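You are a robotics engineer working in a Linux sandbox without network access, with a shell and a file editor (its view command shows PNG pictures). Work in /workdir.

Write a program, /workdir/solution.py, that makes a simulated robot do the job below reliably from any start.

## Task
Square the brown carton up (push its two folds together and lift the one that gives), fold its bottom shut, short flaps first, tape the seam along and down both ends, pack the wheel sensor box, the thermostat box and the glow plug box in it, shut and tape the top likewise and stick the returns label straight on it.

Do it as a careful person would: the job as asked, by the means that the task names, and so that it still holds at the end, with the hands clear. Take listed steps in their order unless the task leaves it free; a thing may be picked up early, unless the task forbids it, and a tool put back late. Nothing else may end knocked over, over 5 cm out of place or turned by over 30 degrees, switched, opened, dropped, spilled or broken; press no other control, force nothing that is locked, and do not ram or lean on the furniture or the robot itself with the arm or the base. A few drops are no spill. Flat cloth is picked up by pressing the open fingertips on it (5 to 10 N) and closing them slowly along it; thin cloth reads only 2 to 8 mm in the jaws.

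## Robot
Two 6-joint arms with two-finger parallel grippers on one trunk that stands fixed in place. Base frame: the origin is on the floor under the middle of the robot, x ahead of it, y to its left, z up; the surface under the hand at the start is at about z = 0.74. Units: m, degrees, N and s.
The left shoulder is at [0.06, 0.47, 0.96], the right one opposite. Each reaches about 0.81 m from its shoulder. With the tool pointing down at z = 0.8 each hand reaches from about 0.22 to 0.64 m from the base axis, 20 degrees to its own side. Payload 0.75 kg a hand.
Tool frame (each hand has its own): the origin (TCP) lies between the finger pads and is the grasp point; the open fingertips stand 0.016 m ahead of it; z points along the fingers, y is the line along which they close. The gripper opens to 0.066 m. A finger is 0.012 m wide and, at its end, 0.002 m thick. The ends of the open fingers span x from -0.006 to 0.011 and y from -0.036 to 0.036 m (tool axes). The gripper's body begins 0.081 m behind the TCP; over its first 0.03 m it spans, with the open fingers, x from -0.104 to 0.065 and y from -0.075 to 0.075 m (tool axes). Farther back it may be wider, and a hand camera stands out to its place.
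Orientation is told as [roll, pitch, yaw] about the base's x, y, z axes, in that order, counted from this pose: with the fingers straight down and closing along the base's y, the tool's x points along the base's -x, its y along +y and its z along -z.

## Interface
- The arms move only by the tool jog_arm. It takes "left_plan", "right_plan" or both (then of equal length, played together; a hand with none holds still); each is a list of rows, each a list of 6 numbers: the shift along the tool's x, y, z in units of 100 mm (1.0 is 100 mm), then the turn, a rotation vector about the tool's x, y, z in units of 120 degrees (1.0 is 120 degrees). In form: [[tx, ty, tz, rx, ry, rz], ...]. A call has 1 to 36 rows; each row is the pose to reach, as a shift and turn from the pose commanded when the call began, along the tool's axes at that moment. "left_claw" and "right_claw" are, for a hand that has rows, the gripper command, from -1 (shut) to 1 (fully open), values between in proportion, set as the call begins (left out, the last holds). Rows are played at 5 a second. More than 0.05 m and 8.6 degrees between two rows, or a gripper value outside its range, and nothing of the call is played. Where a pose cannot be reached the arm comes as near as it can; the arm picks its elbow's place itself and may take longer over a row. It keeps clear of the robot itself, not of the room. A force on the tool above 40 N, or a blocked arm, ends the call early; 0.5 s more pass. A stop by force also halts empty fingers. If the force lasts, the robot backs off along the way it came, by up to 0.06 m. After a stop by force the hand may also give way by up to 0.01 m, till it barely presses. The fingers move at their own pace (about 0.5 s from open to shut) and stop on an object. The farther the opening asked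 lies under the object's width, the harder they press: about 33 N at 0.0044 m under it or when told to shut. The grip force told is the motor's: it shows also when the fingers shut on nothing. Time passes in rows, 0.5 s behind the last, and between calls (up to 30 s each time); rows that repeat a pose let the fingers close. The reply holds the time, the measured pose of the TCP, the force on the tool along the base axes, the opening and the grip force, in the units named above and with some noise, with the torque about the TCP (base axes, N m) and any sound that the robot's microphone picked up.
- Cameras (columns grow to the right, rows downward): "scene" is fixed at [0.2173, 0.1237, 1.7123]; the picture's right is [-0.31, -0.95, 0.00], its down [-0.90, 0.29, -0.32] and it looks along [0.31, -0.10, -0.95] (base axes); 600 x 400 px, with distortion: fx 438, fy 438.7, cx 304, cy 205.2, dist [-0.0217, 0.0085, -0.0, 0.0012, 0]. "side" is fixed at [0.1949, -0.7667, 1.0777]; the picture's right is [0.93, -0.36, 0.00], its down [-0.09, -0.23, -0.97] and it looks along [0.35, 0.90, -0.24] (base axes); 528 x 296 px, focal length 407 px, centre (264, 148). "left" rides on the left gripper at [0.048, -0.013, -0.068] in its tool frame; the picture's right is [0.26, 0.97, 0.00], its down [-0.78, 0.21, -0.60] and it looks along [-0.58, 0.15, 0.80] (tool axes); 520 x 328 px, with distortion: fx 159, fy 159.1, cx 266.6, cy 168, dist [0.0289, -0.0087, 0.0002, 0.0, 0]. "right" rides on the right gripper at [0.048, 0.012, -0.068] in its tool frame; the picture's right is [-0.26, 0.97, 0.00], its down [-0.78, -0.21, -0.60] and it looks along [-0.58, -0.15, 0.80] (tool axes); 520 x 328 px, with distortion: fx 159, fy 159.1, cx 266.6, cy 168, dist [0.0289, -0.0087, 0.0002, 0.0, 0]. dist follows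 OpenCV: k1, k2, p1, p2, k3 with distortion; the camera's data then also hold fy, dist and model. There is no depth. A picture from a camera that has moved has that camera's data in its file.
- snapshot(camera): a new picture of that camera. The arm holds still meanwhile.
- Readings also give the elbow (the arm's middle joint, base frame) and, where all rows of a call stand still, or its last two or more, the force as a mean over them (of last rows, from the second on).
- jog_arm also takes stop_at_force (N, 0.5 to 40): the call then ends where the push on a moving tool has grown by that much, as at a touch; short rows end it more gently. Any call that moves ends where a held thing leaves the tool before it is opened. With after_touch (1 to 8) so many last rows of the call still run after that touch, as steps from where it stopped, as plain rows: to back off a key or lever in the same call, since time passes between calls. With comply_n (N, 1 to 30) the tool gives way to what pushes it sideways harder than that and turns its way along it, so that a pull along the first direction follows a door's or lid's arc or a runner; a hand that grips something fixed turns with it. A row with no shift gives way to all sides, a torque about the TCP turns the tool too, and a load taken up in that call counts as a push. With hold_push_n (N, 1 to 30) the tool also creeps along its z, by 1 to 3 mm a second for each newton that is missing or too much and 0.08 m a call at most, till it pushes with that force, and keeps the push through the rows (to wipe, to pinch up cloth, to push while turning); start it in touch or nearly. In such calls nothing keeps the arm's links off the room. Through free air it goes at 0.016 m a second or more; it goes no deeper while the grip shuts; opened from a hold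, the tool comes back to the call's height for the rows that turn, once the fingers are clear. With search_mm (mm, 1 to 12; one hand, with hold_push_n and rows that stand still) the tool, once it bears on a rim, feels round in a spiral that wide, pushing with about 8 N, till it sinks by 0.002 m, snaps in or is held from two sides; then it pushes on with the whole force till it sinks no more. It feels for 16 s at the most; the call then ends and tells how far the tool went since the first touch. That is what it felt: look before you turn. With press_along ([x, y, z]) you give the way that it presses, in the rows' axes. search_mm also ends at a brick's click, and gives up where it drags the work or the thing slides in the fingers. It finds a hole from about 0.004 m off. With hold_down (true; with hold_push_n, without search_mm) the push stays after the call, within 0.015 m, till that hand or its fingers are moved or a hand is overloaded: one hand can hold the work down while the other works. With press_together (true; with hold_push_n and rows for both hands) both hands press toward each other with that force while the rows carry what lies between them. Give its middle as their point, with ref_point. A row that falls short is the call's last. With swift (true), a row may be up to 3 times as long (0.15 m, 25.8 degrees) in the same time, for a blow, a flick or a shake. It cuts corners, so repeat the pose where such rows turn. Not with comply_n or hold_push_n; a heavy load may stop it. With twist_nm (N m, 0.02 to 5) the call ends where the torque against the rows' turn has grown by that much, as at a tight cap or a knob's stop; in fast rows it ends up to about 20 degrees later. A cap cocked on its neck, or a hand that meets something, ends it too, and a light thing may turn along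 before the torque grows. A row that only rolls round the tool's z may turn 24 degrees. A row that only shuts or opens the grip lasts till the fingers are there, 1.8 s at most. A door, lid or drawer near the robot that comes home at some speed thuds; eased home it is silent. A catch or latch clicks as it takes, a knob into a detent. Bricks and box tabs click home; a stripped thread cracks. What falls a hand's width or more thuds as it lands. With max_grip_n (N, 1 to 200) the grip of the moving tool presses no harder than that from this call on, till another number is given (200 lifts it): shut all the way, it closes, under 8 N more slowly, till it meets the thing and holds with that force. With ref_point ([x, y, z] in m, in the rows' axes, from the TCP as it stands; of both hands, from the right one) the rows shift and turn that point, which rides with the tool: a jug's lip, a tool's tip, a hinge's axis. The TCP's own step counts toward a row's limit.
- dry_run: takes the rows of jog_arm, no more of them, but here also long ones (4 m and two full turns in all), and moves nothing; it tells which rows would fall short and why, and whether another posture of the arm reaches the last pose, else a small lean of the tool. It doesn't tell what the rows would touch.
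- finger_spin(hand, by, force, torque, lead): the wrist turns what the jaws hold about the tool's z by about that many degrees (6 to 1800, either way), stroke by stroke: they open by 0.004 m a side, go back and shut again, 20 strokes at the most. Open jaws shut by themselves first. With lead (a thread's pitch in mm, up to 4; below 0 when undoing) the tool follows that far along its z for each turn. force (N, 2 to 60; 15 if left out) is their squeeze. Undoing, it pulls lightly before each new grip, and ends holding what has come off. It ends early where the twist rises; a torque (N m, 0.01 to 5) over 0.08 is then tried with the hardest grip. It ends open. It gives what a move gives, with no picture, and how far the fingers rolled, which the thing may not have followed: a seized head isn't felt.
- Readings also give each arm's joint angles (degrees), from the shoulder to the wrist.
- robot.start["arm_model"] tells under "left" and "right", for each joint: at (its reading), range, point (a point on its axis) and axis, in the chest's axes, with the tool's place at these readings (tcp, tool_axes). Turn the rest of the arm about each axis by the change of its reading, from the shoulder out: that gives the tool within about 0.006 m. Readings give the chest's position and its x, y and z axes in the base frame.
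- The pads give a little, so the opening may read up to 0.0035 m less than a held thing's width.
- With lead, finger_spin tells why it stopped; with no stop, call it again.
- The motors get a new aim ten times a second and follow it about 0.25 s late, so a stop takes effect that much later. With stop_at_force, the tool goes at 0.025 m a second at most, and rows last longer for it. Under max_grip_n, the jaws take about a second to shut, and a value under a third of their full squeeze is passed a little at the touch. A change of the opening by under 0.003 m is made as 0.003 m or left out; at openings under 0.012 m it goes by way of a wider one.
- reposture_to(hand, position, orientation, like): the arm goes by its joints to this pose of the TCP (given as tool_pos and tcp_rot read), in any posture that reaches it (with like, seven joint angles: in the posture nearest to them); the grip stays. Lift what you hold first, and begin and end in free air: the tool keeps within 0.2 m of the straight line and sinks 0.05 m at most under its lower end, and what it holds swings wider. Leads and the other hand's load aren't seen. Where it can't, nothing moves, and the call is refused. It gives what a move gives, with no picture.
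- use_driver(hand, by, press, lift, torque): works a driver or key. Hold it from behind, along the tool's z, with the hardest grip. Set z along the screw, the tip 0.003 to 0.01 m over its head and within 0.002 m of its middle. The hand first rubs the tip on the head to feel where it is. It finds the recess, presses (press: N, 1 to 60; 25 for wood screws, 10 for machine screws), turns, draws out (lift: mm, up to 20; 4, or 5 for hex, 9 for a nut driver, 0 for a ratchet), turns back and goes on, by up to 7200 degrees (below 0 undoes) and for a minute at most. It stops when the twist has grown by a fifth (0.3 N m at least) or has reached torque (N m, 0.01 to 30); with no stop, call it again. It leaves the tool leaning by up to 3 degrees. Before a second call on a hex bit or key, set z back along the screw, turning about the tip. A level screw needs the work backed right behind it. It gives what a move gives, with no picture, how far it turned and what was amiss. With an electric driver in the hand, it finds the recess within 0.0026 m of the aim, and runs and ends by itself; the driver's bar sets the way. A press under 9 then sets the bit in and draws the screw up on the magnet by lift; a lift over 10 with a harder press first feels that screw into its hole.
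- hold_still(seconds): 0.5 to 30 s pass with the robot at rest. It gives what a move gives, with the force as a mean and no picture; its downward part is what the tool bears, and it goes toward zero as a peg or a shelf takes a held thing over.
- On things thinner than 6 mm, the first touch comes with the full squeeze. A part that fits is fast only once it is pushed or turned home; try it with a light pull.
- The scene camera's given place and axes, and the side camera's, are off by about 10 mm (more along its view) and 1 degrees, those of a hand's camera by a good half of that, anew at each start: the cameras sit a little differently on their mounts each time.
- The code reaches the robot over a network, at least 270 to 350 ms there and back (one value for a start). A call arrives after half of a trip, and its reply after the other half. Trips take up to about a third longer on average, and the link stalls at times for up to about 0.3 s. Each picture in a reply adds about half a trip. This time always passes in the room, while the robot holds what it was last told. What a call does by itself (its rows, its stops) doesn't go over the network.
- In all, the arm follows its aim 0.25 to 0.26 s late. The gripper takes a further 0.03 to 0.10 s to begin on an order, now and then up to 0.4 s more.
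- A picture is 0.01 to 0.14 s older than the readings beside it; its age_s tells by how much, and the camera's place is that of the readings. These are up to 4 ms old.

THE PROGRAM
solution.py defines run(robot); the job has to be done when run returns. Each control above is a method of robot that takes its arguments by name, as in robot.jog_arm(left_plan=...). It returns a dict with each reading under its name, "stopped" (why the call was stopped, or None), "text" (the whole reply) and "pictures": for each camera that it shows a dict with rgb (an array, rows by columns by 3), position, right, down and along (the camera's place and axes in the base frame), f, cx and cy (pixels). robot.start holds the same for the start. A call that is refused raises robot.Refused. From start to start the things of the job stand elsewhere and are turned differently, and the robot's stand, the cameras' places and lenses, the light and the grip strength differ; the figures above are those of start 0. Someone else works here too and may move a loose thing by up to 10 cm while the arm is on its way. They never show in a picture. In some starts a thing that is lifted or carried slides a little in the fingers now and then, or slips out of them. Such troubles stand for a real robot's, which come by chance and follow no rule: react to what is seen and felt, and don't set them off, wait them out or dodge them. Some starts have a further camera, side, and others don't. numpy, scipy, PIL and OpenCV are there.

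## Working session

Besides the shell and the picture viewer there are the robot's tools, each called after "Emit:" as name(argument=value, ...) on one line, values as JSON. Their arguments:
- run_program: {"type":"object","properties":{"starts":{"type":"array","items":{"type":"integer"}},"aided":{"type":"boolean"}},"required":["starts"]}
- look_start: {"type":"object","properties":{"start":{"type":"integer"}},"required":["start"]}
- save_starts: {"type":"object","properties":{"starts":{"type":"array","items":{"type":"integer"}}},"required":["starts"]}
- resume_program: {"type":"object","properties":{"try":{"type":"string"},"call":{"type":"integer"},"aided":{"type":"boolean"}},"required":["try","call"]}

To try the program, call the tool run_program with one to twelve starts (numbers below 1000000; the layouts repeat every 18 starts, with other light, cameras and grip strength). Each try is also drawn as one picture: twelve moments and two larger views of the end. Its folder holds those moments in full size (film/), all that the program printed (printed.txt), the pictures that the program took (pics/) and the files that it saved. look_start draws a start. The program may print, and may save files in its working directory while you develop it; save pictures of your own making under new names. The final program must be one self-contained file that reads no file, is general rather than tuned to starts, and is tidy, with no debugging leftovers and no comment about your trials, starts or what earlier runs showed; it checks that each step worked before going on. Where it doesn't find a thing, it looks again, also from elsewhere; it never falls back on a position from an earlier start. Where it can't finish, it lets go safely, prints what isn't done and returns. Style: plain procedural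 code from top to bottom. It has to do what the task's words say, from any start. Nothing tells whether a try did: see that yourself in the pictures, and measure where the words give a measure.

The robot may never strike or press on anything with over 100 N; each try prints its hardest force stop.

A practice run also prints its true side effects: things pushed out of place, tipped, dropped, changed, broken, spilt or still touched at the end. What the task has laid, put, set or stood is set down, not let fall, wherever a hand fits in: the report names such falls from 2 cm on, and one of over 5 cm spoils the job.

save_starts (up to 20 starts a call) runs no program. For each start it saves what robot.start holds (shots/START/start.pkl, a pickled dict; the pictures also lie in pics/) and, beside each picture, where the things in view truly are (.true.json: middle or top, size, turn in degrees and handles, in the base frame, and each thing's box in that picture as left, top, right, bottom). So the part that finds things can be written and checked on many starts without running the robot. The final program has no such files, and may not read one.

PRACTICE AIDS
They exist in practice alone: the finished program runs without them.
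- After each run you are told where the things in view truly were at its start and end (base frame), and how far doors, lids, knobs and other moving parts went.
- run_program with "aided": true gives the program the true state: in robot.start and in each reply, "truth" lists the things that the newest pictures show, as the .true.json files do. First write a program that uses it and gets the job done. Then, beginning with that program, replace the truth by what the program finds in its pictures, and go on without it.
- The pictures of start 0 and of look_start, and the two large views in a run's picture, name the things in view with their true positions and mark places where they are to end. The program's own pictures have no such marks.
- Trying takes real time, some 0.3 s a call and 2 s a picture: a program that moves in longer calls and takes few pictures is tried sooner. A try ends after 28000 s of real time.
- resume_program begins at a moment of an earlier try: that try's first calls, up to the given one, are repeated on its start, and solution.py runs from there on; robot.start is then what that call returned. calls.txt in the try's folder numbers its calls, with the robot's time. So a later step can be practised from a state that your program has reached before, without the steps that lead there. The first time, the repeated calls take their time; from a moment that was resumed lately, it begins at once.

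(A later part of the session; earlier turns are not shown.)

Emit:
run_program(starts=[537,546,547,548,549,550,551,552,553,554,555,556])

```text
start 537: the program ran to its end; ended at 1055 s after 322 calls; force stops 0; side effects: returns carton is still touched; picture: runs/163_start537/film.png
truly, at the start (base frame, m): wheel sensor box middle [0.404, 0.362, 0.758], turned 173.0 degrees; brown carton inside top [0.435, 0.065, 0.828], turned -90.0 degrees; thermostat box middle [0.462, 0.237, 0.76], turned 87.0 degrees; glow plug box middle [0.627, 0.277, 0.754], turned -83.0 degrees; returns label middle [0.405, -0.33, 0.815], turned -90.0 degrees; brown carton left bottom flap middle [0.39, 0.1, 0.749], turned to 0.0 degrees (shut 90.0, open 0.0); brown carton back bottom flap middle [0.386, -0.105, 0.752], turned to 0.0 degrees (shut 90.0, open 0.0); brown carton front bottom flap middle [0.386, 0.065, 0.742], turned to 0.0 degrees (shut 90.0, open 0.0); brown carton left wall middle [0.48, 0.1, 0.749], turned to 2.0 degrees (shut 90.0, open 0.0); brown carton back wall middle [0.48, -0.105, 0.752], turned to 178.0 degrees (shut 90.0, open 0.0); brown carton left top flap middle [0.57, 0.1, 0.749], turned to 0.0 degrees (shut 90.0, open 0.0); brown carton back top flap middle [0.574, -0.105, 0.752], turned to 0.0 degrees (shut 90.0, open 0.0); brown carton front top flap middle [0.574, 0.065, 0.742], turned to 0.0 degrees (shut 90.0, open 0.0); brown carton right top flap middle [0.57, -0.14, 0.745], turned to -0.0 degrees (shut 90.0, open 0.0); label feeder middle [0.431, -0.33, 0.777], turned -90.0 degrees
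truly, at the end (base frame, m): brown carton middle [0.207, 0.21, 0.862], turned -73.0 degrees; wheel sensor box middle [0.409, 0.374, 0.758], turned -177.0 degrees; brown carton inside top [0.283, 0.235, 0.917], turned -73.0 degrees; thermostat box middle [0.458, 0.308, 0.76], turned 89.0 degrees; glow plug box middle [0.63, 0.304, 0.754], turned -90.0 degrees; returns label middle [0.405, -0.33, 0.815], turned -90.0 degrees; brown carton left wall middle [0.256, 0.349, 0.868], turned to 87.8 degrees (shut 90.0, open 0.0); brown carton left bottom flap middle [0.26, 0.307, 0.915], turned to 91.4 degrees (shut 90.0, open 0.0); brown carton left top flap middle [0.267, 0.348, 0.779], turned to 0.8 degrees (shut 90.0, open 0.0); brown carton back bottom flap middle [0.326, 0.242, 0.929], turned to 89.2 degrees (shut 90.0, open 0.0); brown carton front bottom flap middle [0.241, 0.223, 0.918], turned to 89.1 degrees (shut 90.0, open 0.0); brown carton back wall middle [0.373, 0.254, 0.883], turned to 92.2 degrees (shut 90.0, open 0.0); brown carton right bottom flap middle [0.308, 0.157, 0.922], turned to 89.7 degrees (shut 90.0, open 0.0); brown carton back top flap middle [0.384, 0.254, 0.79], turned to 1.2 degrees (shut 90.0, open 0.0); label feeder middle [0.431, -0.33, 0.777], turned -90.0 degrees; brown carton right wall middle [0.325, 0.115, 0.877], turned to 87.8 degrees (shut 90.0, open 0.0)
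truly, parts that move: brown carton left bottom flap turns from 90 (shut) to 0 (open) degrees: 0 at the start, -0.7 to 150.8 on the way, 91.4 at the end; brown carton back bottom flap turns from 90 (shut) to 0 (open) degrees: 0 at the start, 0 to 90.3 on the way, 89.2 at the end; brown carton front bottom flap turns from 90 (shut) to 0 (open) degrees: 0 at the start, -1.3 to 90.3 on the way, 89.1 at the end; brown carton left wall turns from 90 (shut) to 0 (open) degrees: 2 at the start, 2 to 135 on the way, 87.8 at the end; brown carton back wall turns from 90 (shut) to 0 (open) degrees: 178 at the start, 45 to 178 on the way, 92.2 at the end; brown carton left top flap turns from 90 (shut) to 0 (open) degrees: 0 at the start, 0 to 1.5 on the way, 0.8 at the end; brown carton back top flap turns from 90 (shut) to 0 (open) degrees: 0 at the start, -2.9 to 1.4 on the way, 1.2 at the end; brown carton front top flap turns from 90 (shut) to 0 (open) degrees: 0 at the start, 0 to 14.6 on the way, 0.7 at the end
Trouble while shutting and taping the bottom: the carton is not seen where it should be.
Trouble while shutting and taping the bottom: the carton is not found.
Trouble while shutting and taping the bottom: the carton is not found.
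Trouble while shutting and taping the bottom: the carton is not found.
Trouble while shutting and taping the bottom: the carton is not found.
Trouble while shutting and taping the bottom: the carton is not found.
Trouble while shutting and taping the bottom: the carton is not found.
Not done: shutting and taping the bottom, turning the carton over, packing the wheel sensor box, packing the thermostat box, packing the glow plug box, centring the boxes, folding the top's short flaps, shutting and taping the top, sticking the label on, taking the hands clear

start 546: the program ran to its end; ended at 1536 s after 555 calls; force stops 0; side effects: none; picture: runs/163_start546/film.png
truly, at the start (base frame, m): brown carton middle [0.431, 0.033, 0.742], turned -82.0 degrees; wheel sensor box middle [0.364, 0.289, 0.758], turned 73.0 degrees; brown carton inside top [0.387, 0.027, 0.828], turned -82.0 degrees; thermostat box middle [0.494, 0.258, 0.76], turned -63.0 degrees; glow plug box middle [0.68, 0.249, 0.754], turned 13.0 degrees; returns label middle [0.43, -0.346, 0.815], turned -77.0 degrees; brown carton back bottom flap middle [0.361, -0.148, 0.752], turned to 0.0 degrees (shut 90.0, open 0.0); brown carton back wall middle [0.454, -0.136, 0.752], turned to 178.0 degrees (shut 90.0, open 0.0); brown carton front bottom flap middle [0.339, 0.02, 0.742], turned to 0.0 degrees (shut 90.0, open 0.0); brown carton left bottom flap middle [0.338, 0.055, 0.749], turned to 0.0 degrees (shut 90.0, open 0.0); brown carton left wall middle [0.427, 0.067, 0.749], turned to 2.0 degrees (shut 90.0, open 0.0); brown carton back top flap middle [0.547, -0.123, 0.752], turned to 0.0 degrees (shut 90.0, open 0.0); brown carton left top flap middle [0.516,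 0.08, 0.749], turned to 0.0 degrees (shut 90.0, open 0.0); brown carton front top flap middle [0.524, 0.045, 0.742], turned to 0.0 degrees (shut 90.0, open 0.0); label feeder middle [0.455, -0.34, 0.777], turned -77.0 degrees; carton leaflet middle [0.745, -0.025, 0.873], turned -96.0 degrees
truly, at the end (base frame, m): brown carton middle [0.5, 0.007, 0.792], turned -50.0 degrees; wheel sensor box middle [0.394, -0.087, 0.765], turned -52.0 degrees; brown carton inside top [0.433, -0.049, 0.748], turned -50.0 degrees; thermostat box middle [0.471, -0.013, 0.765], turned -49.0 degrees; glow plug box middle [0.434, -0.054, 0.761], turned -51.0 degrees; returns label middle [0.403, -0.078, 0.846], turned -140.0 degrees; label feeder middle [0.455, -0.34, 0.777], turned -77.0 degrees; brown carton back wall middle [0.371, -0.11, 0.792], turned to 92.2 degrees (shut 90.0, open 0.0); red tape gun middle [0.622, -0.437, 0.769], turned -94.0 degrees; brown carton back top flap middle [0.404, -0.082, 0.843], turned to 90.2 degrees (shut 90.0, open 0.0)
truly, parts that move: brown carton back bottom flap turns from 90 (shut) to 0 (open) degrees: 0 at the start, 0 to 90.3 on the way, 90 at the end; brown carton back wall turns from 90 (shut) to 0 (open) degrees: 178 at the start, 45.5 to 178 on the way, 92.2 at the end; brown carton front bottom flap turns from 90 (shut) to 0 (open) degrees: 0 at the start, 0 to 90.3 on the way, 90 at the end; brown carton left bottom flap turns from 90 (shut) to 0 (open) degrees: 0 at the start, -1.1 to 153.7 on the way, 89.7 at the end; brown carton left wall turns from 90 (shut) to 0 (open) degrees: 2 at the start, 2 to 134.5 on the way, 87.8 at the end; brown carton back top flap turns from 90 (shut) to 0 (open) degrees: 0 at the start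, -3.3 to 90.3 on the way, 90.2 at the end; brown carton left top flap turns from 90 (shut) to 0 (open) degrees: 0 at the start, -1.4 to 152.6 on the way, 92.9 at the end; brown carton front top flap turns from 90 (shut) to 0 (open) degrees: 0 at the start, -1.5 to 90.3 on the way, 90.2 at the end
Trouble while finding the things: the cameras do not agree on where the things are.
The carton is packed, taped and labelled.

start 547: the program ran to its end; ended at 1469 s after 515 calls; force stops 0; side effects: none; picture: runs/163_start547/film.png
truly, at the start (base frame, m): brown carton middle [0.455, 0.062, 0.742], turned -83.0 degrees; wheel sensor box middle [0.353, 0.289, 0.758], turned 137.0 degrees; brown carton inside top [0.41, 0.056, 0.828], turned -83.0 degrees; thermostat box middle [0.455, 0.26, 0.76], turned -87.0 degrees; glow plug box middle [0.413, 0.416, 0.754], turned 74.0 degrees; returns label middle [0.31, -0.367, 0.815], turned -94.0 degrees; brown carton back bottom flap middle [0.382, -0.118, 0.752], turned to 0.0 degrees (shut 90.0, open 0.0); brown carton right bottom flap middle [0.391, -0.153, 0.745], turned to -0.0 degrees (shut 90.0, open 0.0); brown carton back wall middle [0.476, -0.107, 0.752], turned to 178.0 degrees (shut 90.0, open 0.0); brown carton front bottom flap middle [0.361, 0.05, 0.742], turned to 0.0 degrees (shut 90.0, open 0.0); brown carton left bottom flap middle [0.361, 0.085, 0.749], turned to 0.0 degrees (shut 90.0, open 0.0); brown carton left wall middle [0.45, 0.097, 0.749], turned to 2.0 degrees (shut 90.0, open 0.0); brown carton back top flap middle [0.569, -0.095, 0.752], turned to 0.0 degrees (shut 90.0, open 0.0); brown carton front top flap middle [0.548, 0.073, 0.742], turned to 0.0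 degrees (shut 90.0, open 0.0); brown carton left top flap middle [0.54, 0.108, 0.749], turned to 0.0 degrees (shut 90.0, open 0.0); label feeder middle [0.336, -0.368, 0.777], turned -94.0 degrees
truly, at the end (base frame, m): brown carton middle [0.49, -0.001, 0.792], turned -51.0 degrees; wheel sensor box middle [0.382, -0.096, 0.765], turned 127.0 degrees; brown carton inside top [0.423, -0.056, 0.748], turned -51.0 degrees; thermostat box middle [0.462, -0.022, 0.765], turned 132.0 degrees; glow plug box middle [0.423, -0.06, 0.761], turned -52.0 degrees; returns label middle [0.396, -0.085, 0.845], turned -142.0 degrees; label feeder middle [0.336, -0.368, 0.777], turned -94.0 degrees; red tape gun middle [0.525, -0.434, 0.769], turned -106.0 degrees; brown carton back wall middle [0.36, -0.115, 0.792], turned to 92.2 degrees (shut 90.0, open 0.0); brown carton back top flap middle [0.393, -0.088, 0.843], turned to 90.2 degrees (shut 90.0, open 0.0); brown carton right top flap middle [0.474, -0.12, 0.839], turned to 89.9 degrees (shut 90.0, open 0.0)
truly, parts that move: brown carton back bottom flap turns from 90 (shut) to 0 (open) degrees: 0 at the start, -0.6 to 90.3 on the way, 90 at the end; brown carton right bottom flap turns from 90 (shut) to 0 (open) degrees: -0 at the start, -0 to 147.1 on the way, 89.7 at the end; brown carton back wall turns from 90 (shut) to 0 (open) degrees: 178 at the start, 48.3 to 178 on the way, 92.2 at the end; brown carton front bottom flap turns from 90 (shut) to 0 (open) degrees: 0 at the start, -0.6 to 90.3 on the way, 90 at the end; brown carton left bottom flap turns from 90 (shut) to 0 (open) degrees: 0 at the start, -0.6 to 151.1 on the way, 89.7 at the end; brown carton left wall turns from 90 (shut) to 0 (open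) degrees: 2 at the start, 2 to 131.7 on the way, 87.8 at the end; brown carton back top flap turns from 90 (shut) to 0 (open) degrees: 0 at the start, -3.5 to 90.3 on the way, 90.2 at the end; brown carton front top flap turns from 90 (shut) to 0 (open) degrees: 0 at the start, -1.2 to 90.1 on the way, 90.1 at the end
The carton is packed, taped and labelled.

start 548: the program ran to its end; ended at 1343 s after 505 calls; force stops 0; side effects: none; picture: runs/163_start548/film.png
truly, at the start (base frame, m): brown carton middle [0.473, 0.172, 0.742], turned -88.0 degrees; wheel sensor box middle [0.354, 0.37, 0.758], turned -91.0 degrees; brown carton inside top [0.429, 0.17, 0.828], turned -88.0 degrees; thermostat box middle [0.605, 0.369, 0.76], turned 118.0 degrees; glow plug box middle [0.477, 0.395, 0.754], turned 152.0 degrees; returns label middle [0.416, -0.338, 0.815], turned -116.0 degrees; brown carton back bottom flap middle [0.384, -0.001, 0.752], turned to 0.0 degrees (shut 90.0, open 0.0); brown carton right bottom flap middle [0.389, -0.036, 0.745], turned to -0.0 degrees (shut 90.0, open 0.0); brown carton back wall middle [0.478, 0.002, 0.752], turned to 178.0 degrees (shut 90.0, open 0.0); brown carton front bottom flap middle [0.379, 0.169, 0.742], turned to 0.0 degrees (shut 90.0, open 0.0); brown carton right wall middle [0.479, -0.033, 0.745], turned to 2.0 degrees (shut 90.0, open 0.0); brown carton left bottom flap middle [0.382, 0.204, 0.749], turned to 0.0 degrees (shut 90.0, open 0.0); brown carton left wall middle [0.472, 0.207, 0.749], turned to 2.0 degrees (shut 90.0, open 0.0); brown carton back top flap middle [0.572, 0.005, 0.752], turned to 0.0 degrees (shut 90.0, open 0.0); brown carton right top flap middle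 [0.569, -0.031, 0.745], turned to -0.0 degrees (shut 90.0, open 0.0); brown carton left top flap middle [0.562, 0.209, 0.749], turned to 0.0 degrees (shut 90.0, open 0.0)
truly, at the end (base frame, m): brown carton middle [0.501, -0.002, 0.792], turned -50.0 degrees; wheel sensor box middle [0.394, -0.095, 0.765], turned -51.0 degrees; brown carton inside top [0.434, -0.057, 0.748], turned -50.0 degrees; thermostat box middle [0.474, -0.023, 0.765], turned 130.0 degrees; glow plug box middle [0.432, -0.058, 0.761], turned 131.0 degrees; returns label middle [0.402, -0.091, 0.845], turned -141.0 degrees; label feeder middle [0.439, -0.35, 0.777], turned -116.0 degrees; brown carton back wall middle [0.371, -0.118, 0.792], turned to 92.2 degrees (shut 90.0, open 0.0); brown carton back top flap middle [0.404, -0.09, 0.843], turned to 90.2 degrees (shut 90.0, open 0.0)
truly, parts that move: brown carton back bottom flap turns from 90 (shut) to 0 (open) degrees: 0 at the start, -0.3 to 90.3 on the way, 90 at the end; brown carton right bottom flap turns from 90 (shut) to 0 (open) degrees: -0 at the start, -0.1 to 146.6 on the way, 89.7 at the end; brown carton back wall turns from 90 (shut) to 0 (open) degrees: 178 at the start, 45 to 178 on the way, 92.2 at the end; brown carton front bottom flap turns from 90 (shut) to 0 (open) degrees: 0 at the start, 0 to 90.3 on the way, 90 at the end; brown carton right wall turns from 90 (shut) to 0 (open) degrees: 2 at the start, 2 to 135 on the way, 87.8 at the end; brown carton left bottom flap turns from 90 (shut) to 0 (open) degrees: 0 at the start, -0.1 to 152.6 on the way, 89.7 at the end; brown carton left wall turns from 90 (shut) to 0 (open) degrees: 2 at the start, 2 to 135 on the way, 87.8 at the end; brown carton back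 top flap turns from 90 (shut) to 0 (open) degrees: 0 at the start, -3.6 to 90.3 on the way, 90.2 at the end
The carton is packed, taped and labelled.

start 549: the program ran to its end; ended at 1451 s after 512 calls; force stops 0; side effects: none; picture: runs/163_start549/film.png
truly, at the start (base frame, m): wheel sensor box middle [0.595, 0.383, 0.758], turned -8.0 degrees; brown carton inside top [0.435, 0.065, 0.828], turned -90.0 degrees; thermostat box middle [0.481, 0.369, 0.76], turned -150.0 degrees; glow plug box middle [0.596, 0.251, 0.754], turned -46.0 degrees; returns label middle [0.405, -0.33, 0.815], turned -90.0 degrees; brown carton back bottom flap middle [0.386, -0.105, 0.752], turned to 0.0 degrees (shut 90.0, open 0.0); brown carton front bottom flap middle [0.386, 0.065, 0.742], turned to 0.0 degrees (shut 90.0, open 0.0); brown carton right bottom flap middle [0.39, -0.14, 0.745], turned to -0.0 degrees (shut 90.0, open 0.0); brown carton left bottom flap middle [0.39, 0.1, 0.749], turned to 0.0 degrees (shut 90.0, open 0.0); brown carton back wall middle [0.48, -0.105, 0.752], turned to 178.0 degrees (shut 90.0, open 0.0); brown carton left wall middle [0.48, 0.1, 0.749], turned to 2.0 degrees (shut 90.0, open 0.0); brown carton back top flap middle [0.574, -0.105, 0.752], turned to 0.0 degrees (shut 90.0, open 0.0); brown carton front top flap middle [0.574, 0.065, 0.742], turned to 0.0 degrees (shut 90.0, open 0.0); brown carton left top flap middle [0.57, 0.1, 0.749], turned to 0.0 degrees (shut 90.0, open 0.0); label feeder middle [0.431, -0.33, 0.777], turned -90.0 degrees
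truly, at the end (base frame, m): brown carton middle [0.497, 0.002, 0.792], turned -50.0 degrees; wheel sensor box middle [0.389, -0.09, 0.765], turned -50.0 degrees; brown carton inside top [0.431, -0.054, 0.748], turned -50.0 degrees; thermostat box middle [0.471, -0.019, 0.765], turned 131.0 degrees; glow plug box middle [0.429, -0.056, 0.761], turned -50.0 degrees; returns label middle [0.402, -0.082, 0.845], turned -140.0 degrees; label feeder middle [0.431, -0.33, 0.777], turned -90.0 degrees; brown carton back wall middle [0.368, -0.114, 0.792], turned to 91.9 degrees (shut 90.0, open 0.0); brown carton back top flap middle [0.401, -0.087, 0.843], turned to 90.2 degrees (shut 90.0, open 0.0); red tape gun middle [0.621, -0.411, 0.769], turned -99.0 degrees
truly, parts that move: brown carton back bottom flap turns from 90 (shut) to 0 (open) degrees: 0 at the start, -0.3 to 90.3 on the way, 90 at the end; brown carton front bottom flap turns from 90 (shut) to 0 (open) degrees: 0 at the start, -0.6 to 90.3 on the way, 90 at the end; brown carton right bottom flap turns from 90 (shut) to 0 (open) degrees: -0 at the start, -0.4 to 147 on the way, 89.7 at the end; brown carton left bottom flap turns from 90 (shut) to 0 (open) degrees: 0 at the start, -0.6 to 153 on the way, 89.7 at the end; brown carton back wall turns from 90 (shut) to 0 (open) degrees: 178 at the start, 45 to 178 on the way, 91.9 at the end; brown carton left wall turns from 90 (shut) to 0 (open) degrees: 2 at the start, 2 to 135 on the way, 88.1 at the end; brown carton back top flap turns from 90 (shut) to 0 (open) degrees: 0 at the start, -3.1 to 90.3 on the way, 90.2 at the end; brown carton front top flap turns from 90 (shut) to 0 (open) degrees: 0 at the start, 0 to 90.3 on the way, 90.2 at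 the end
Trouble while packing the wheel sensor box: the wheel sensor box is not seen where it should be.
The carton is packed, taped and labelled.

start 550: the program ran to its end; ended at 1441 s after 527 calls; force stops 0; side effects: none; picture: runs/163_start550/film.png
truly, at the start (base frame, m): brown carton middle [0.48, 0.065, 0.742], turned -90.0 degrees; wheel sensor box middle [0.423, 0.237, 0.758], turned -172.0 degrees; brown carton inside top [0.435, 0.065, 0.828], turned -90.0 degrees; thermostat box middle [0.47, 0.325, 0.76], turned -157.0 degrees; glow plug box middle [0.597, 0.332, 0.754], turned -98.0 degrees; returns label middle [0.405, -0.33, 0.815], turned -90.0 degrees; brown carton back bottom flap middle [0.386, -0.105, 0.752], turned to 0.0 degrees (shut 90.0, open 0.0); brown carton right bottom flap middle [0.39, -0.14, 0.745], turned to -0.0 degrees (shut 90.0, open 0.0); brown carton front bottom flap middle [0.386, 0.065, 0.742], turned to 0.0 degrees (shut 90.0, open 0.0); brown carton back wall middle [0.48, -0.105, 0.752], turned to 178.0 degrees (shut 90.0, open 0.0); brown carton left bottom flap middle [0.39, 0.1, 0.749], turned to 0.0 degrees (shut 90.0, open 0.0); brown carton left wall middle [0.48, 0.1, 0.749], turned to 2.0 degrees (shut 90.0, open 0.0); brown carton back top flap middle [0.574, -0.105, 0.752], turned to 0.0 degrees (shut 90.0, open 0.0); brown carton left top flap middle [0.57, 0.1, 0.749], turned to 0.0 degrees (shut 90.0, open 0.0); brown carton front top flap middle [0.574, 0.065, 0.742], turned to 0.0 degrees (shut 90.0, open 0.0); label feeder middle [0.431, -0.33, 0.777], turned -90.0 degrees
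truly, at the end (base frame, m): brown carton middle [0.505, 0.008, 0.792], turned -53.0 degrees; wheel sensor box middle [0.394, -0.079, 0.765], turned 128.0 degrees; brown carton inside top [0.435, -0.043, 0.748], turned -53.0 degrees; thermostat box middle [0.475, -0.009, 0.765], turned 128.0 degrees; glow plug box middle [0.435, -0.046, 0.761], turned 126.0 degrees; returns label middle [0.404, -0.069, 0.845], turned -144.0 degrees; label feeder middle [0.431, -0.33, 0.777], turned -90.0 degrees; brown carton back wall middle [0.37, -0.1, 0.792], turned to 92.2 degrees (shut 90.0, open 0.0)
truly, parts that move: brown carton back bottom flap turns from 90 (shut) to 0 (open) degrees: 0 at the start, 0 to 90.3 on the way, 90 at the end; brown carton right bottom flap turns from 90 (shut) to 0 (open) degrees: -0 at the start, -0.1 to 146.8 on the way, 89.7 at the end; brown carton front bottom flap turns from 90 (shut) to 0 (open) degrees: 0 at the start, -1.9 to 90.3 on the way, 90 at the end; brown carton back wall turns from 90 (shut) to 0 (open) degrees: 178 at the start, 46.2 to 178 on the way, 92.2 at the end; brown carton left bottom flap turns from 90 (shut) to 0 (open) degrees: 0 at the start, -0.3 to 152.8 on the way, 89.7 at the end; brown carton left wall turns from 90 (shut) to 0 (open) degrees: 2 at the start, 2 to 133.8 on the way, 87.8 at the end; brown carton back top flap turns from 90 (shut) to 0 (open) degrees: 0 at the start, -3.1 to 90.3 on the way, 90.2 at the end; brown carton left top flap turns from 90 (shut) to 0 (open) degrees: 0 at the start, -1.2 to 150.8 on the way, 91.8 at the end
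The carton is packed, taped and labelled.

start 551: the program ran to its end; ended at 1456 s after 544 calls; force stops 0; side effects: none; picture: runs/163_start551/film.png
truly, at the start (base frame, m): brown carton middle [0.383, 0.058, 0.742], turned -67.0 degrees; wheel sensor box middle [0.275, 0.307, 0.758], turned -81.0 degrees; brown carton inside top [0.342, 0.041, 0.828], turned -67.0 degrees; thermostat box middle [0.401, 0.259, 0.76], turned -73.0 degrees; glow plug box middle [0.406, 0.43, 0.754], turned 145.0 degrees; returns label middle [0.309, -0.347, 0.815], turned -80.0 degrees; brown carton back bottom flap middle [0.362, -0.135, 0.752], turned to 0.0 degrees (shut 90.0, open 0.0); brown carton back wall middle [0.449, -0.099, 0.752], turned to 178.0 degrees (shut 90.0, open 0.0); brown carton front bottom flap middle [0.296, 0.022, 0.742], turned to 0.0 degrees (shut 90.0, open 0.0); brown carton left bottom flap middle [0.286, 0.056, 0.749], turned to 0.0 degrees (shut 90.0, open 0.0); brown carton left wall middle [0.369, 0.09, 0.749], turned to 2.0 degrees (shut 90.0, open 0.0); brown carton back top flap middle [0.535, -0.062, 0.752], turned to 0.0 degrees (shut 90.0, open 0.0); brown carton left top flap middle [0.452, 0.125, 0.749], turned to 0.0 degrees (shut 90.0, open 0.0); brown carton front top flap middle [0.469, 0.094, 0.742], turned to 0.0 degrees (shut 90.0, open 0.0); label feeder middle [0.335, -0.343, 0.777], turned -80.0 degrees; carton leaflet middle [0.732, 0.059, 0.873], turned -97.0 degrees
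truly, at the end (base frame, m): brown carton middle [0.497, 0.003, 0.792], turned -52.0 degrees; wheel sensor box middle [0.386, -0.086, 0.765], turned -52.0 degrees; brown carton inside top [0.429, -0.051, 0.748], turned -52.0 degrees; thermostat box middle [0.469, -0.015, 0.765], turned -51.0 degrees; glow plug box middle [0.429, -0.055, 0.761], turned 128.0 degrees; returns label middle [0.4, -0.082, 0.845], turned -143.0 degrees; label feeder middle [0.335, -0.343, 0.777], turned -80.0 degrees; red tape gun middle [0.497, -0.432, 0.769], turned -95.0 degrees; brown carton back wall middle [0.364, -0.109, 0.792], turned to 92.2 degrees (shut 90.0, open 0.0); brown carton back top flap middle [0.398, -0.083, 0.843], turned to 90.2 degrees (shut 90.0, open 0.0)
truly, parts that move: brown carton back bottom flap turns from 90 (shut) to 0 (open) degrees: 0 at the start, 0 to 90.3 on the way, 90 at the end; brown carton back wall turns from 90 (shut) to 0 (open) degrees: 178 at the start, 45.8 to 178 on the way, 92.2 at the end; brown carton front bottom flap turns from 90 (shut) to 0 (open) degrees: 0 at the start, -0.5 to 90.3 on the way, 90 at the end; brown carton left bottom flap turns from 90 (shut) to 0 (open) degrees: 0 at the start, -0.7 to 153.3 on the way, 89.7 at the end; brown carton left wall turns from 90 (shut) to 0 (open) degrees: 2 at the start, 2 to 134.2 on the way, 87.8 at the end; brown carton back top flap turns from 90 (shut) to 0 (open) degrees: 0 at the start, -3.6 to 90.3 on the way, 90.2 at the end; brown carton left top flap turns from 90 (shut) to 0 (open) degrees: 0 at the start, 0 to 153.3 on the way, 93.4 at the end; brown carton front top flap turns from 90 (shut) to 0 (open) degrees: 0 at the start, -1.3 to 90.3 on the way, 90.2 at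 the end
Trouble while finding the things: the cameras do not agree on where the things are.
The carton is packed, taped and labelled.

start 552: the program ran to its end; ended at 1981 s after 660 calls; force stops 0; side effects: none; picture: runs/163_start552/film.png
truly, at the start (base frame, m): brown carton middle [0.48, 0.065, 0.742], turned -90.0 degrees; wheel sensor box middle [0.428, 0.38, 0.758], turned -163.0 degrees; brown carton inside top [0.435, 0.065, 0.828], turned -90.0 degrees; thermostat box middle [0.455, 0.254, 0.76], turned 81.0 degrees; glow plug box middle [0.575, 0.259, 0.754], turned -76.0 degrees; returns label middle [0.405, -0.33, 0.815], turned -90.0 degrees; brown carton back bottom flap middle [0.386, -0.105, 0.752], turned to 0.0 degrees (shut 90.0, open 0.0); brown carton front bottom flap middle [0.386, 0.065, 0.742], turned to 0.0 degrees (shut 90.0, open 0.0); brown carton back wall middle [0.48, -0.105, 0.752], turned to 178.0 degrees (shut 90.0, open 0.0); brown carton left bottom flap middle [0.39, 0.1, 0.749], turned to 0.0 degrees (shut 90.0, open 0.0); brown carton left wall middle [0.48, 0.1, 0.749], turned to 2.0 degrees (shut 90.0, open 0.0); brown carton back top flap middle [0.574, -0.105, 0.752], turned to 0.0 degrees (shut 90.0, open 0.0); brown carton right top flap middle [0.57, -0.14, 0.745], turned to -0.0 degrees (shut 90.0, open 0.0); brown carton front top flap middle [0.574, 0.065, 0.742], turned to 0.0 degrees (shut 90.0, open 0.0); brown carton left top flap middle [0.57, 0.1, 0.749], turned to 0.0 degrees (shut 90.0, open 0.0); label feeder middle [0.431, -0.33, 0.777], turned -90.0 degrees
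truly, at the end (base frame, m): brown carton middle [0.499, 0.007, 0.792], turned -51.0 degrees; wheel sensor box middle [0.384, -0.075, 0.764], turned -56.0 degrees; brown carton inside top [0.431, -0.048, 0.748], turned -51.0 degrees; thermostat box middle [0.473, -0.008, 0.765], turned -51.0 degrees; glow plug box middle [0.432, -0.049, 0.761], turned -53.0 degrees; returns label middle [0.405, -0.33, 0.815], turned -90.0 degrees; label feeder middle [0.431, -0.33, 0.777], turned -90.0 degrees; brown carton back top flap middle [0.367, -0.107, 0.886], turned to -1.4 degrees (shut 90.0, open 0.0); brown carton back wall middle [0.367, -0.107, 0.792], turned to 92.1 degrees (shut 90.0, open 0.0)
truly, parts that move: brown carton back bottom flap turns from 90 (shut) to 0 (open) degrees: 0 at the start, 0 to 90.3 on the way, 90 at the end; brown carton front bottom flap turns from 90 (shut) to 0 (open) degrees: 0 at the start, -0.4 to 90.3 on the way, 90 at the end; brown carton back wall turns from 90 (shut) to 0 (open) degrees: 178 at the start, 45 to 178 on the way, 92.1 at the end; brown carton left bottom flap turns from 90 (shut) to 0 (open) degrees: 0 at the start, -0.4 to 144.5 on the way, 89.7 at the end; brown carton left wall turns from 90 (shut) to 0 (open) degrees: 2 at the start, 2 to 135 on the way, 87.9 at the end; brown carton back top flap turns from 90 (shut) to 0 (open) degrees: 0 at the start, -3.5 to 1.8 on the way, -1.4 at the end; brown carton right top flap turns from 90 (shut) to 0 (open) degrees: -0 at the start, -1.4 to 147.1 on the way, 89.6 at the end; brown carton front top flap turns from 90 (shut) to 0 (open) degrees: 0 at the start, 0 to 13.8 on the way, -0 at the end
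Trouble while centring the boxes: a box lies in the way of the short flaps.
Trouble while centring the boxes: a box lies in the way of the short flaps.
Trouble while centring the boxes: a box lies in the way of the short flaps.
Trouble while folding the top's short flaps: a short flap springs up again.
Trouble while folding the top's short flaps: a short flap springs up again.
Trouble while folding the top's short flaps: a short flap springs up again.
Trouble while folding the top's short flaps: a short flap springs up again.
Trouble while folding the top's short flaps: a short flap springs up again.
Trouble while folding the top's short flaps: a short flap springs up again.
Trouble while folding the top's short flaps: a short flap springs up again.
Not done: folding the top's short flaps, shutting and taping the top, sticking the label on, taking the hands clear

start 553: the program ran to its end; ended at 1387 s after 527 calls; force stops 0; side effects: none; picture: runs/163_start553/film.png
truly, at the start (base frame, m): brown carton middle [0.48, 0.065, 0.742], turned -90.0 degrees; wheel sensor box middle [0.371, 0.366, 0.758], turned -170.0 degrees; brown carton inside top [0.435, 0.065, 0.828], turned -90.0 degrees; thermostat box middle [0.494, 0.252, 0.76], turned -161.0 degrees; glow plug box middle [0.635, 0.346, 0.754], turned -85.0 degrees; returns label middle [0.405, -0.33, 0.815], turned -90.0 degrees; brown carton back bottom flap middle [0.386, -0.105, 0.752], turned to 0.0 degrees (shut 90.0, open 0.0); brown carton back wall middle [0.48, -0.105, 0.752], turned to 178.0 degrees (shut 90.0, open 0.0); brown carton front bottom flap middle [0.386, 0.065, 0.742], turned to 0.0 degrees (shut 90.0, open 0.0); brown carton left bottom flap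 middle [0.39, 0.1, 0.749], turned to 0.0 degrees (shut 90.0, open 0.0); brown carton left wall middle [0.48, 0.1, 0.749], turned to 2.0 degrees (shut 90.0, open 0.0); brown carton back top flap middle [0.574, -0.105, 0.752], turned to 0.0 degrees (shut 90.0, open 0.0); brown carton right top flap middle [0.57, -0.14, 0.745], turned to -0.0 degrees (shut 90.0, open 0.0); label feeder middle [0.431, -0.33, 0.777], turned -90.0 degrees; brown carton left top flap middle [0.57, 0.1, 0.749], turned to 0.0 degrees (shut 90.0, open 0.0); brown carton front top flap middle [0.574, 0.065, 0.742], turned to 0.0 degrees (shut 90.0, open 0.0)
truly, at the end (base frame, m): wheel sensor box middle [0.391, -0.094, 0.765], turned 130.0 degrees; brown carton inside top [0.432, -0.055, 0.748], turned -50.0 degrees; thermostat box middle [0.47, -0.019, 0.765], turned 129.0 degrees; glow plug box middle [0.432, -0.059, 0.761], turned -50.0 degrees; returns label middle [0.403, -0.083, 0.845], turned -140.0 degrees; label feeder middle [0.431, -0.33, 0.777], turned -90.0 degrees; brown carton back wall middle [0.369, -0.116, 0.792], turned to 92.2 degrees (shut 90.0, open 0.0); brown carton back top flap middle [0.402, -0.088, 0.843], turned to 90.2 degrees (shut 90.0, open 0.0)
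truly, parts that move: brown carton back bottom flap turns from 90 (shut) to 0 (open) degrees: 0 at the start, 0 to 90.3 on the way, 90 at the end; brown carton back wall turns from 90 (shut) to 0 (open) degrees: 178 at the start, 46.7 to 178 on the way, 92.2 at the end; brown carton front bottom flap turns from 90 (shut) to 0 (open) degrees: 0 at the start, -0.2 to 90.3 on the way, 90 at the end; brown carton left bottom flap turns from 90 (shut) to 0 (open) degrees: 0 at the start, -2.7 to 152.6 on the way, 89.7 at the end; brown carton left wall turns from 90 (shut) to 0 (open) degrees: 2 at the start, 2 to 133.3 on the way, 87.8 at the end; brown carton back top flap turns from 90 (shut) to 0 (open) degrees: 0 at the start, -3.2 to 90.3 on the way, 90.2 at the end; brown carton right top flap turns from 90 (shut) to 0 (open) degrees: -0 at the start, -0.3 to 146.8 on the way, 89.9 at the end; brown carton left top flap turns from 90 (shut) to 0 (open) degrees: 0 at the start, -0.7 to 148.8 on the way, 90.5 at the end
The carton is packed, taped and labelled.

start 554: the program ran to its end; ended at 1434 s after 520 calls; force stops 0; side effects: none; picture: runs/163_start554/film.png
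truly, at the start (base frame, m): wheel sensor box middle [0.401, 0.36, 0.758], turned -11.0 degrees; brown carton inside top [0.427, 0.053, 0.828], turned -95.0 degrees; thermostat box middle [0.42, 0.247, 0.76], turned 171.0 degrees; glow plug box middle [0.532, 0.362, 0.754], turned -124.0 degrees; returns label middle [0.415, -0.321, 0.815], turned -92.0 degrees; brown carton left bottom flap middle [0.385, 0.092, 0.749], turned to 0.0 degrees (shut 90.0, open 0.0); brown carton front bottom flap middle [0.378, 0.058, 0.742], turned to 0.0 degrees (shut 90.0, open 0.0); brown carton left wall middle [0.475, 0.084, 0.749], turned to 2.0 degrees (shut 90.0, open 0.0); brown carton back bottom flap middle [0.362, -0.111, 0.752], turned to 0.0 degrees (shut 90.0, open 0.0); brown carton right bottom flap middle [0.363, -0.147, 0.745], turned to -0.0 degrees (shut 90.0, open 0.0); brown carton back wall middle [0.455, -0.12, 0.752], turned to 178.0 degrees (shut 90.0, open 0.0); brown carton left top flap middle [0.564, 0.075, 0.749], turned to 0.0 degrees (shut 90.0, open 0.0); brown carton front top flap middle [0.565, 0.04, 0.742], turned to 0.0 degrees (shut 90.0, open 0.0); brown carton back top flap middle [0.549, -0.129, 0.752], turned to 0.0 degrees (shut 90.0, open 0.0); label feeder middle [0.441, -0.322, 0.777], turned -92.0 degrees
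truly, at the end (base frame, m): brown carton middle [0.503, 0.003, 0.792], turned -51.0 degrees; wheel sensor box middle [0.393, -0.088, 0.765], turned -52.0 degrees; brown carton inside top [0.435, -0.051, 0.748], turned -51.0 degrees; thermostat box middle [0.475, -0.017, 0.765], turned 130.0 degrees; glow plug box middle [0.433, -0.053, 0.761], turned 128.0 degrees; returns label middle [0.402, -0.083, 0.845], turned -140.0 degrees; label feeder middle [0.441, -0.322, 0.777], turned -92.0 degrees; brown carton back wall middle [0.371, -0.11, 0.792], turned to 92.2 degrees (shut 90.0, open 0.0); brown carton back top flap middle [0.405, -0.083, 0.843], turned to 90.2 degrees (shut 90.0, open 0.0)
truly, parts that move: brown carton left bottom flap turns from 90 (shut) to 0 (open) degrees: 0 at the start, -0.5 to 152.7 on the way, 89.7 at the end; brown carton front bottom flap turns from 90 (shut) to 0 (open) degrees: 0 at the start, -1.8 to 90.3 on the way, 90 at the end; brown carton left wall turns from 90 (shut) to 0 (open) degrees: 2 at the start, 2 to 135 on the way, 87.8 at the end; brown carton back bottom flap turns from 90 (shut) to 0 (open) degrees: 0 at the start, 0 to 90.3 on the way, 90 at the end; brown carton right bottom flap turns from 90 (shut) to 0 (open) degrees: -0 at the start, -0 to 147 on the way, 89.7 at the end; brown carton back wall turns from 90 (shut) to 0 (open) degrees: 178 at the start, 45 to 178 on the way, 92.2 at the end; brown carton left top flap turns from 90 (shut) to 0 (open) degrees: 0 at the start, -1.4 to 149.9 on the way, 91.2 at the end; brown carton front top flap turns from 90 (shut) to 0 (open) degrees: 0 at the start, 0 to 90.3 on the way, 90.2 at the end
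The carton is packed, taped and labelled.

start 555: the program ran to its end; ended at 1435 s after 527 calls; force stops 0; side effects: none; picture: runs/163_start555/film.png
truly, at the start (base frame, m): wheel sensor box middle [0.404, 0.362, 0.758], turned 173.0 degrees; brown carton inside top [0.435, 0.065, 0.828], turned -90.0 degrees; thermostat box middle [0.462, 0.237, 0.76], turned 87.0 degrees; glow plug box middle [0.627, 0.277, 0.754], turned -83.0 degrees; returns label middle [0.405, -0.33, 0.815], turned -90.0 degrees; brown carton back bottom flap middle [0.386, -0.105, 0.752], turned to 0.0 degrees (shut 90.0, open 0.0); brown carton back wall middle [0.48, -0.105, 0.752], turned to 178.0 degrees (shut 90.0, open 0.0); brown carton front bottom flap middle [0.386, 0.065, 0.742], turned to 0.0 degrees (shut 90.0, open 0.0); brown carton left bottom flap middle [0.39, 0.1, 0.749], turned to 0.0 degrees (shut 90.0, open 0.0); brown carton left wall middle [0.48, 0.1, 0.749], turned to 2.0 degrees (shut 90.0, open 0.0); brown carton back top flap middle [0.574, -0.105, 0.752], turned to 0.0 degrees (shut 90.0, open 0.0); brown carton right top flap middle [0.57, -0.14, 0.745], turned to -0.0 degrees (shut 90.0, open 0.0); label feeder middle [0.431, -0.33, 0.777], turned -90.0 degrees; brown carton front top flap middle [0.574, 0.065, 0.742], turned to 0.0 degrees (shut 90.0, open 0.0); brown carton left top flap middle [0.57, 0.1, 0.749], turned to 0.0 degrees (shut 90.0, open 0.0)
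truly, at the end (base frame, m): brown carton middle [0.493, -0.004, 0.792], turned -51.0 degrees; wheel sensor box middle [0.382, -0.092, 0.765], turned 127.0 degrees; brown carton inside top [0.426, -0.058, 0.748], turned -51.0 degrees; thermostat box middle [0.467, -0.025, 0.765], turned -50.0 degrees; glow plug box middle [0.427, -0.063, 0.761], turned -52.0 degrees; returns label middle [0.395, -0.088, 0.845], turned -140.0 degrees; label feeder middle [0.431, -0.33, 0.777], turned -90.0 degrees; brown carton back wall middle [0.362, -0.118, 0.792], turned to 92.2 degrees (shut 90.0, open 0.0); brown carton back top flap middle [0.396, -0.091, 0.843], turned to 90.2 degrees (shut 90.0, open 0.0)
truly, parts that move: brown carton back bottom flap turns from 90 (shut) to 0 (open) degrees: 0 at the start, 0 to 90.3 on the way, 90 at the end; brown carton back wall turns from 90 (shut) to 0 (open) degrees: 178 at the start, 47.6 to 178 on the way, 92.2 at the end; brown carton front bottom flap turns from 90 (shut) to 0 (open) degrees: 0 at the start, -0.1 to 90.3 on the way, 90 at the end; brown carton left bottom flap turns from 90 (shut) to 0 (open) degrees: 0 at the start, -1.1 to 152.3 on the way, 89.7 at the end; brown carton left wall turns from 90 (shut) to 0 (open) degrees: 2 at the start, 2 to 132.4 on the way, 87.8 at the end; brown carton back top flap turns from 90 (shut) to 0 (open) degrees: 0 at the start, -3.4 to 90.3 on the way, 90.2 at the end; brown carton right top flap turns from 90 (shut) to 0 (open) degrees: -0 at the start, -1.7 to 146.4 on the way, 89.9 at the end; brown carton front top flap turns from 90 (shut) to 0 (open) degrees: 0 at the start, 0 to 90.2 on the way, 90.1 at the end
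The carton is packed, taped and labelled.

start 556: the program ran to its end; ended at 1570 s after 547 calls; force stops 0; side effects: none; picture: runs/163_start556/film.png
truly, at the start (base frame, m): wheel sensor box middle [0.377, 0.229, 0.758], turned 0.0 degrees; brown carton inside top [0.435, 0.065, 0.828], turned -90.0 degrees; thermostat box middle [0.437, 0.324, 0.76], turned -152.0 degrees; glow plug box middle [0.59, 0.281, 0.754], turned -174.0 degrees; returns label middle [0.405, -0.33, 0.815], turned -90.0 degrees; brown carton left bottom flap middle [0.39, 0.1, 0.749], turned to 0.0 degrees (shut 90.0, open 0.0); brown carton front bottom flap middle [0.386, 0.065, 0.742], turned to 0.0 degrees (shut 90.0, open 0.0); brown carton left wall middle [0.48, 0.1, 0.749], turned to 2.0 degrees (shut 90.0, open 0.0); brown carton back bottom flap middle [0.386, -0.105, 0.752], turned to 0.0 degrees (shut 90.0, open 0.0); brown carton left top flap middle [0.57, 0.1, 0.749], turned to 0.0 degrees (shut 90.0, open 0.0); brown carton back wall middle [0.48, -0.105, 0.752], turned to 178.0 degrees (shut 90.0, open 0.0); brown carton front top flap middle [0.574, 0.065, 0.742], turned to 0.0 degrees (shut 90.0, open 0.0); label feeder middle [0.431, -0.33, 0.777], turned -90.0 degrees; brown carton back top flap middle [0.574, -0.105, 0.752], turned to 0.0 degrees (shut 90.0, open 0.0); brown carton right top flap middle [0.57, -0.14, 0.745], turned to -0.0 degrees (shut 90.0, open 0.0)
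truly, at the end (base frame, m): brown carton middle [0.507, 0.006, 0.792], turned -52.0 degrees; wheel sensor box middle [0.395, -0.088, 0.765], turned -52.0 degrees; brown carton inside top [0.438, -0.048, 0.748], turned -52.0 degrees; thermostat box middle [0.485, -0.016, 0.767], turned 126.0 degrees; glow plug box middle [0.437, -0.05, 0.761], turned 128.0 degrees; returns label middle [0.405, -0.079, 0.845], turned -142.0 degrees; label feeder middle [0.431, -0.33, 0.777], turned -90.0 degrees; brown carton back wall middle [0.373, -0.106, 0.792], turned to 92.2 degrees (shut 90.0, open 0.0)
truly, parts that move: brown carton left bottom flap turns from 90 (shut) to 0 (open) degrees: 0 at the start, -0.5 to 153 on the way, 89.7 at the end; brown carton front bottom flap turns from 90 (shut) to 0 (open) degrees: 0 at the start, -2.1 to 90.3 on the way, 90 at the end; brown carton left wall turns from 90 (shut) to 0 (open) degrees: 2 at the start, 2 to 135 on the way, 87.8 at the end; brown carton back bottom flap turns from 90 (shut) to 0 (open) degrees: 0 at the start, -0.9 to 90.3 on the way, 90 at the end; brown carton left top flap turns from 90 (shut) to 0 (open) degrees: 0 at the start, -0.2 to 152 on the way, 92.5 at the end; brown carton back wall turns from 90 (shut) to 0 (open) degrees: 178 at the start, 45 to 178 on the way, 92.2 at the end; brown carton front top flap turns from 90 (shut) to 0 (open) degrees: 0 at the start, -1.5 to 90.3 on the way, 90.2 at the end; brown carton back top flap turns from 90 (shut) to 0 (open) degrees: 0 at the start, -3.1 to 90.3 on the way, 90.2 at the end
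Trouble while shutting and taping the top: the gun is not seen in the hand.
Trouble while shutting and taping the top: the gun is not seen where it should be.
Trouble while sticking the label on: the jaws get no proper grip.
The carton is packed, taped and labelled.
```

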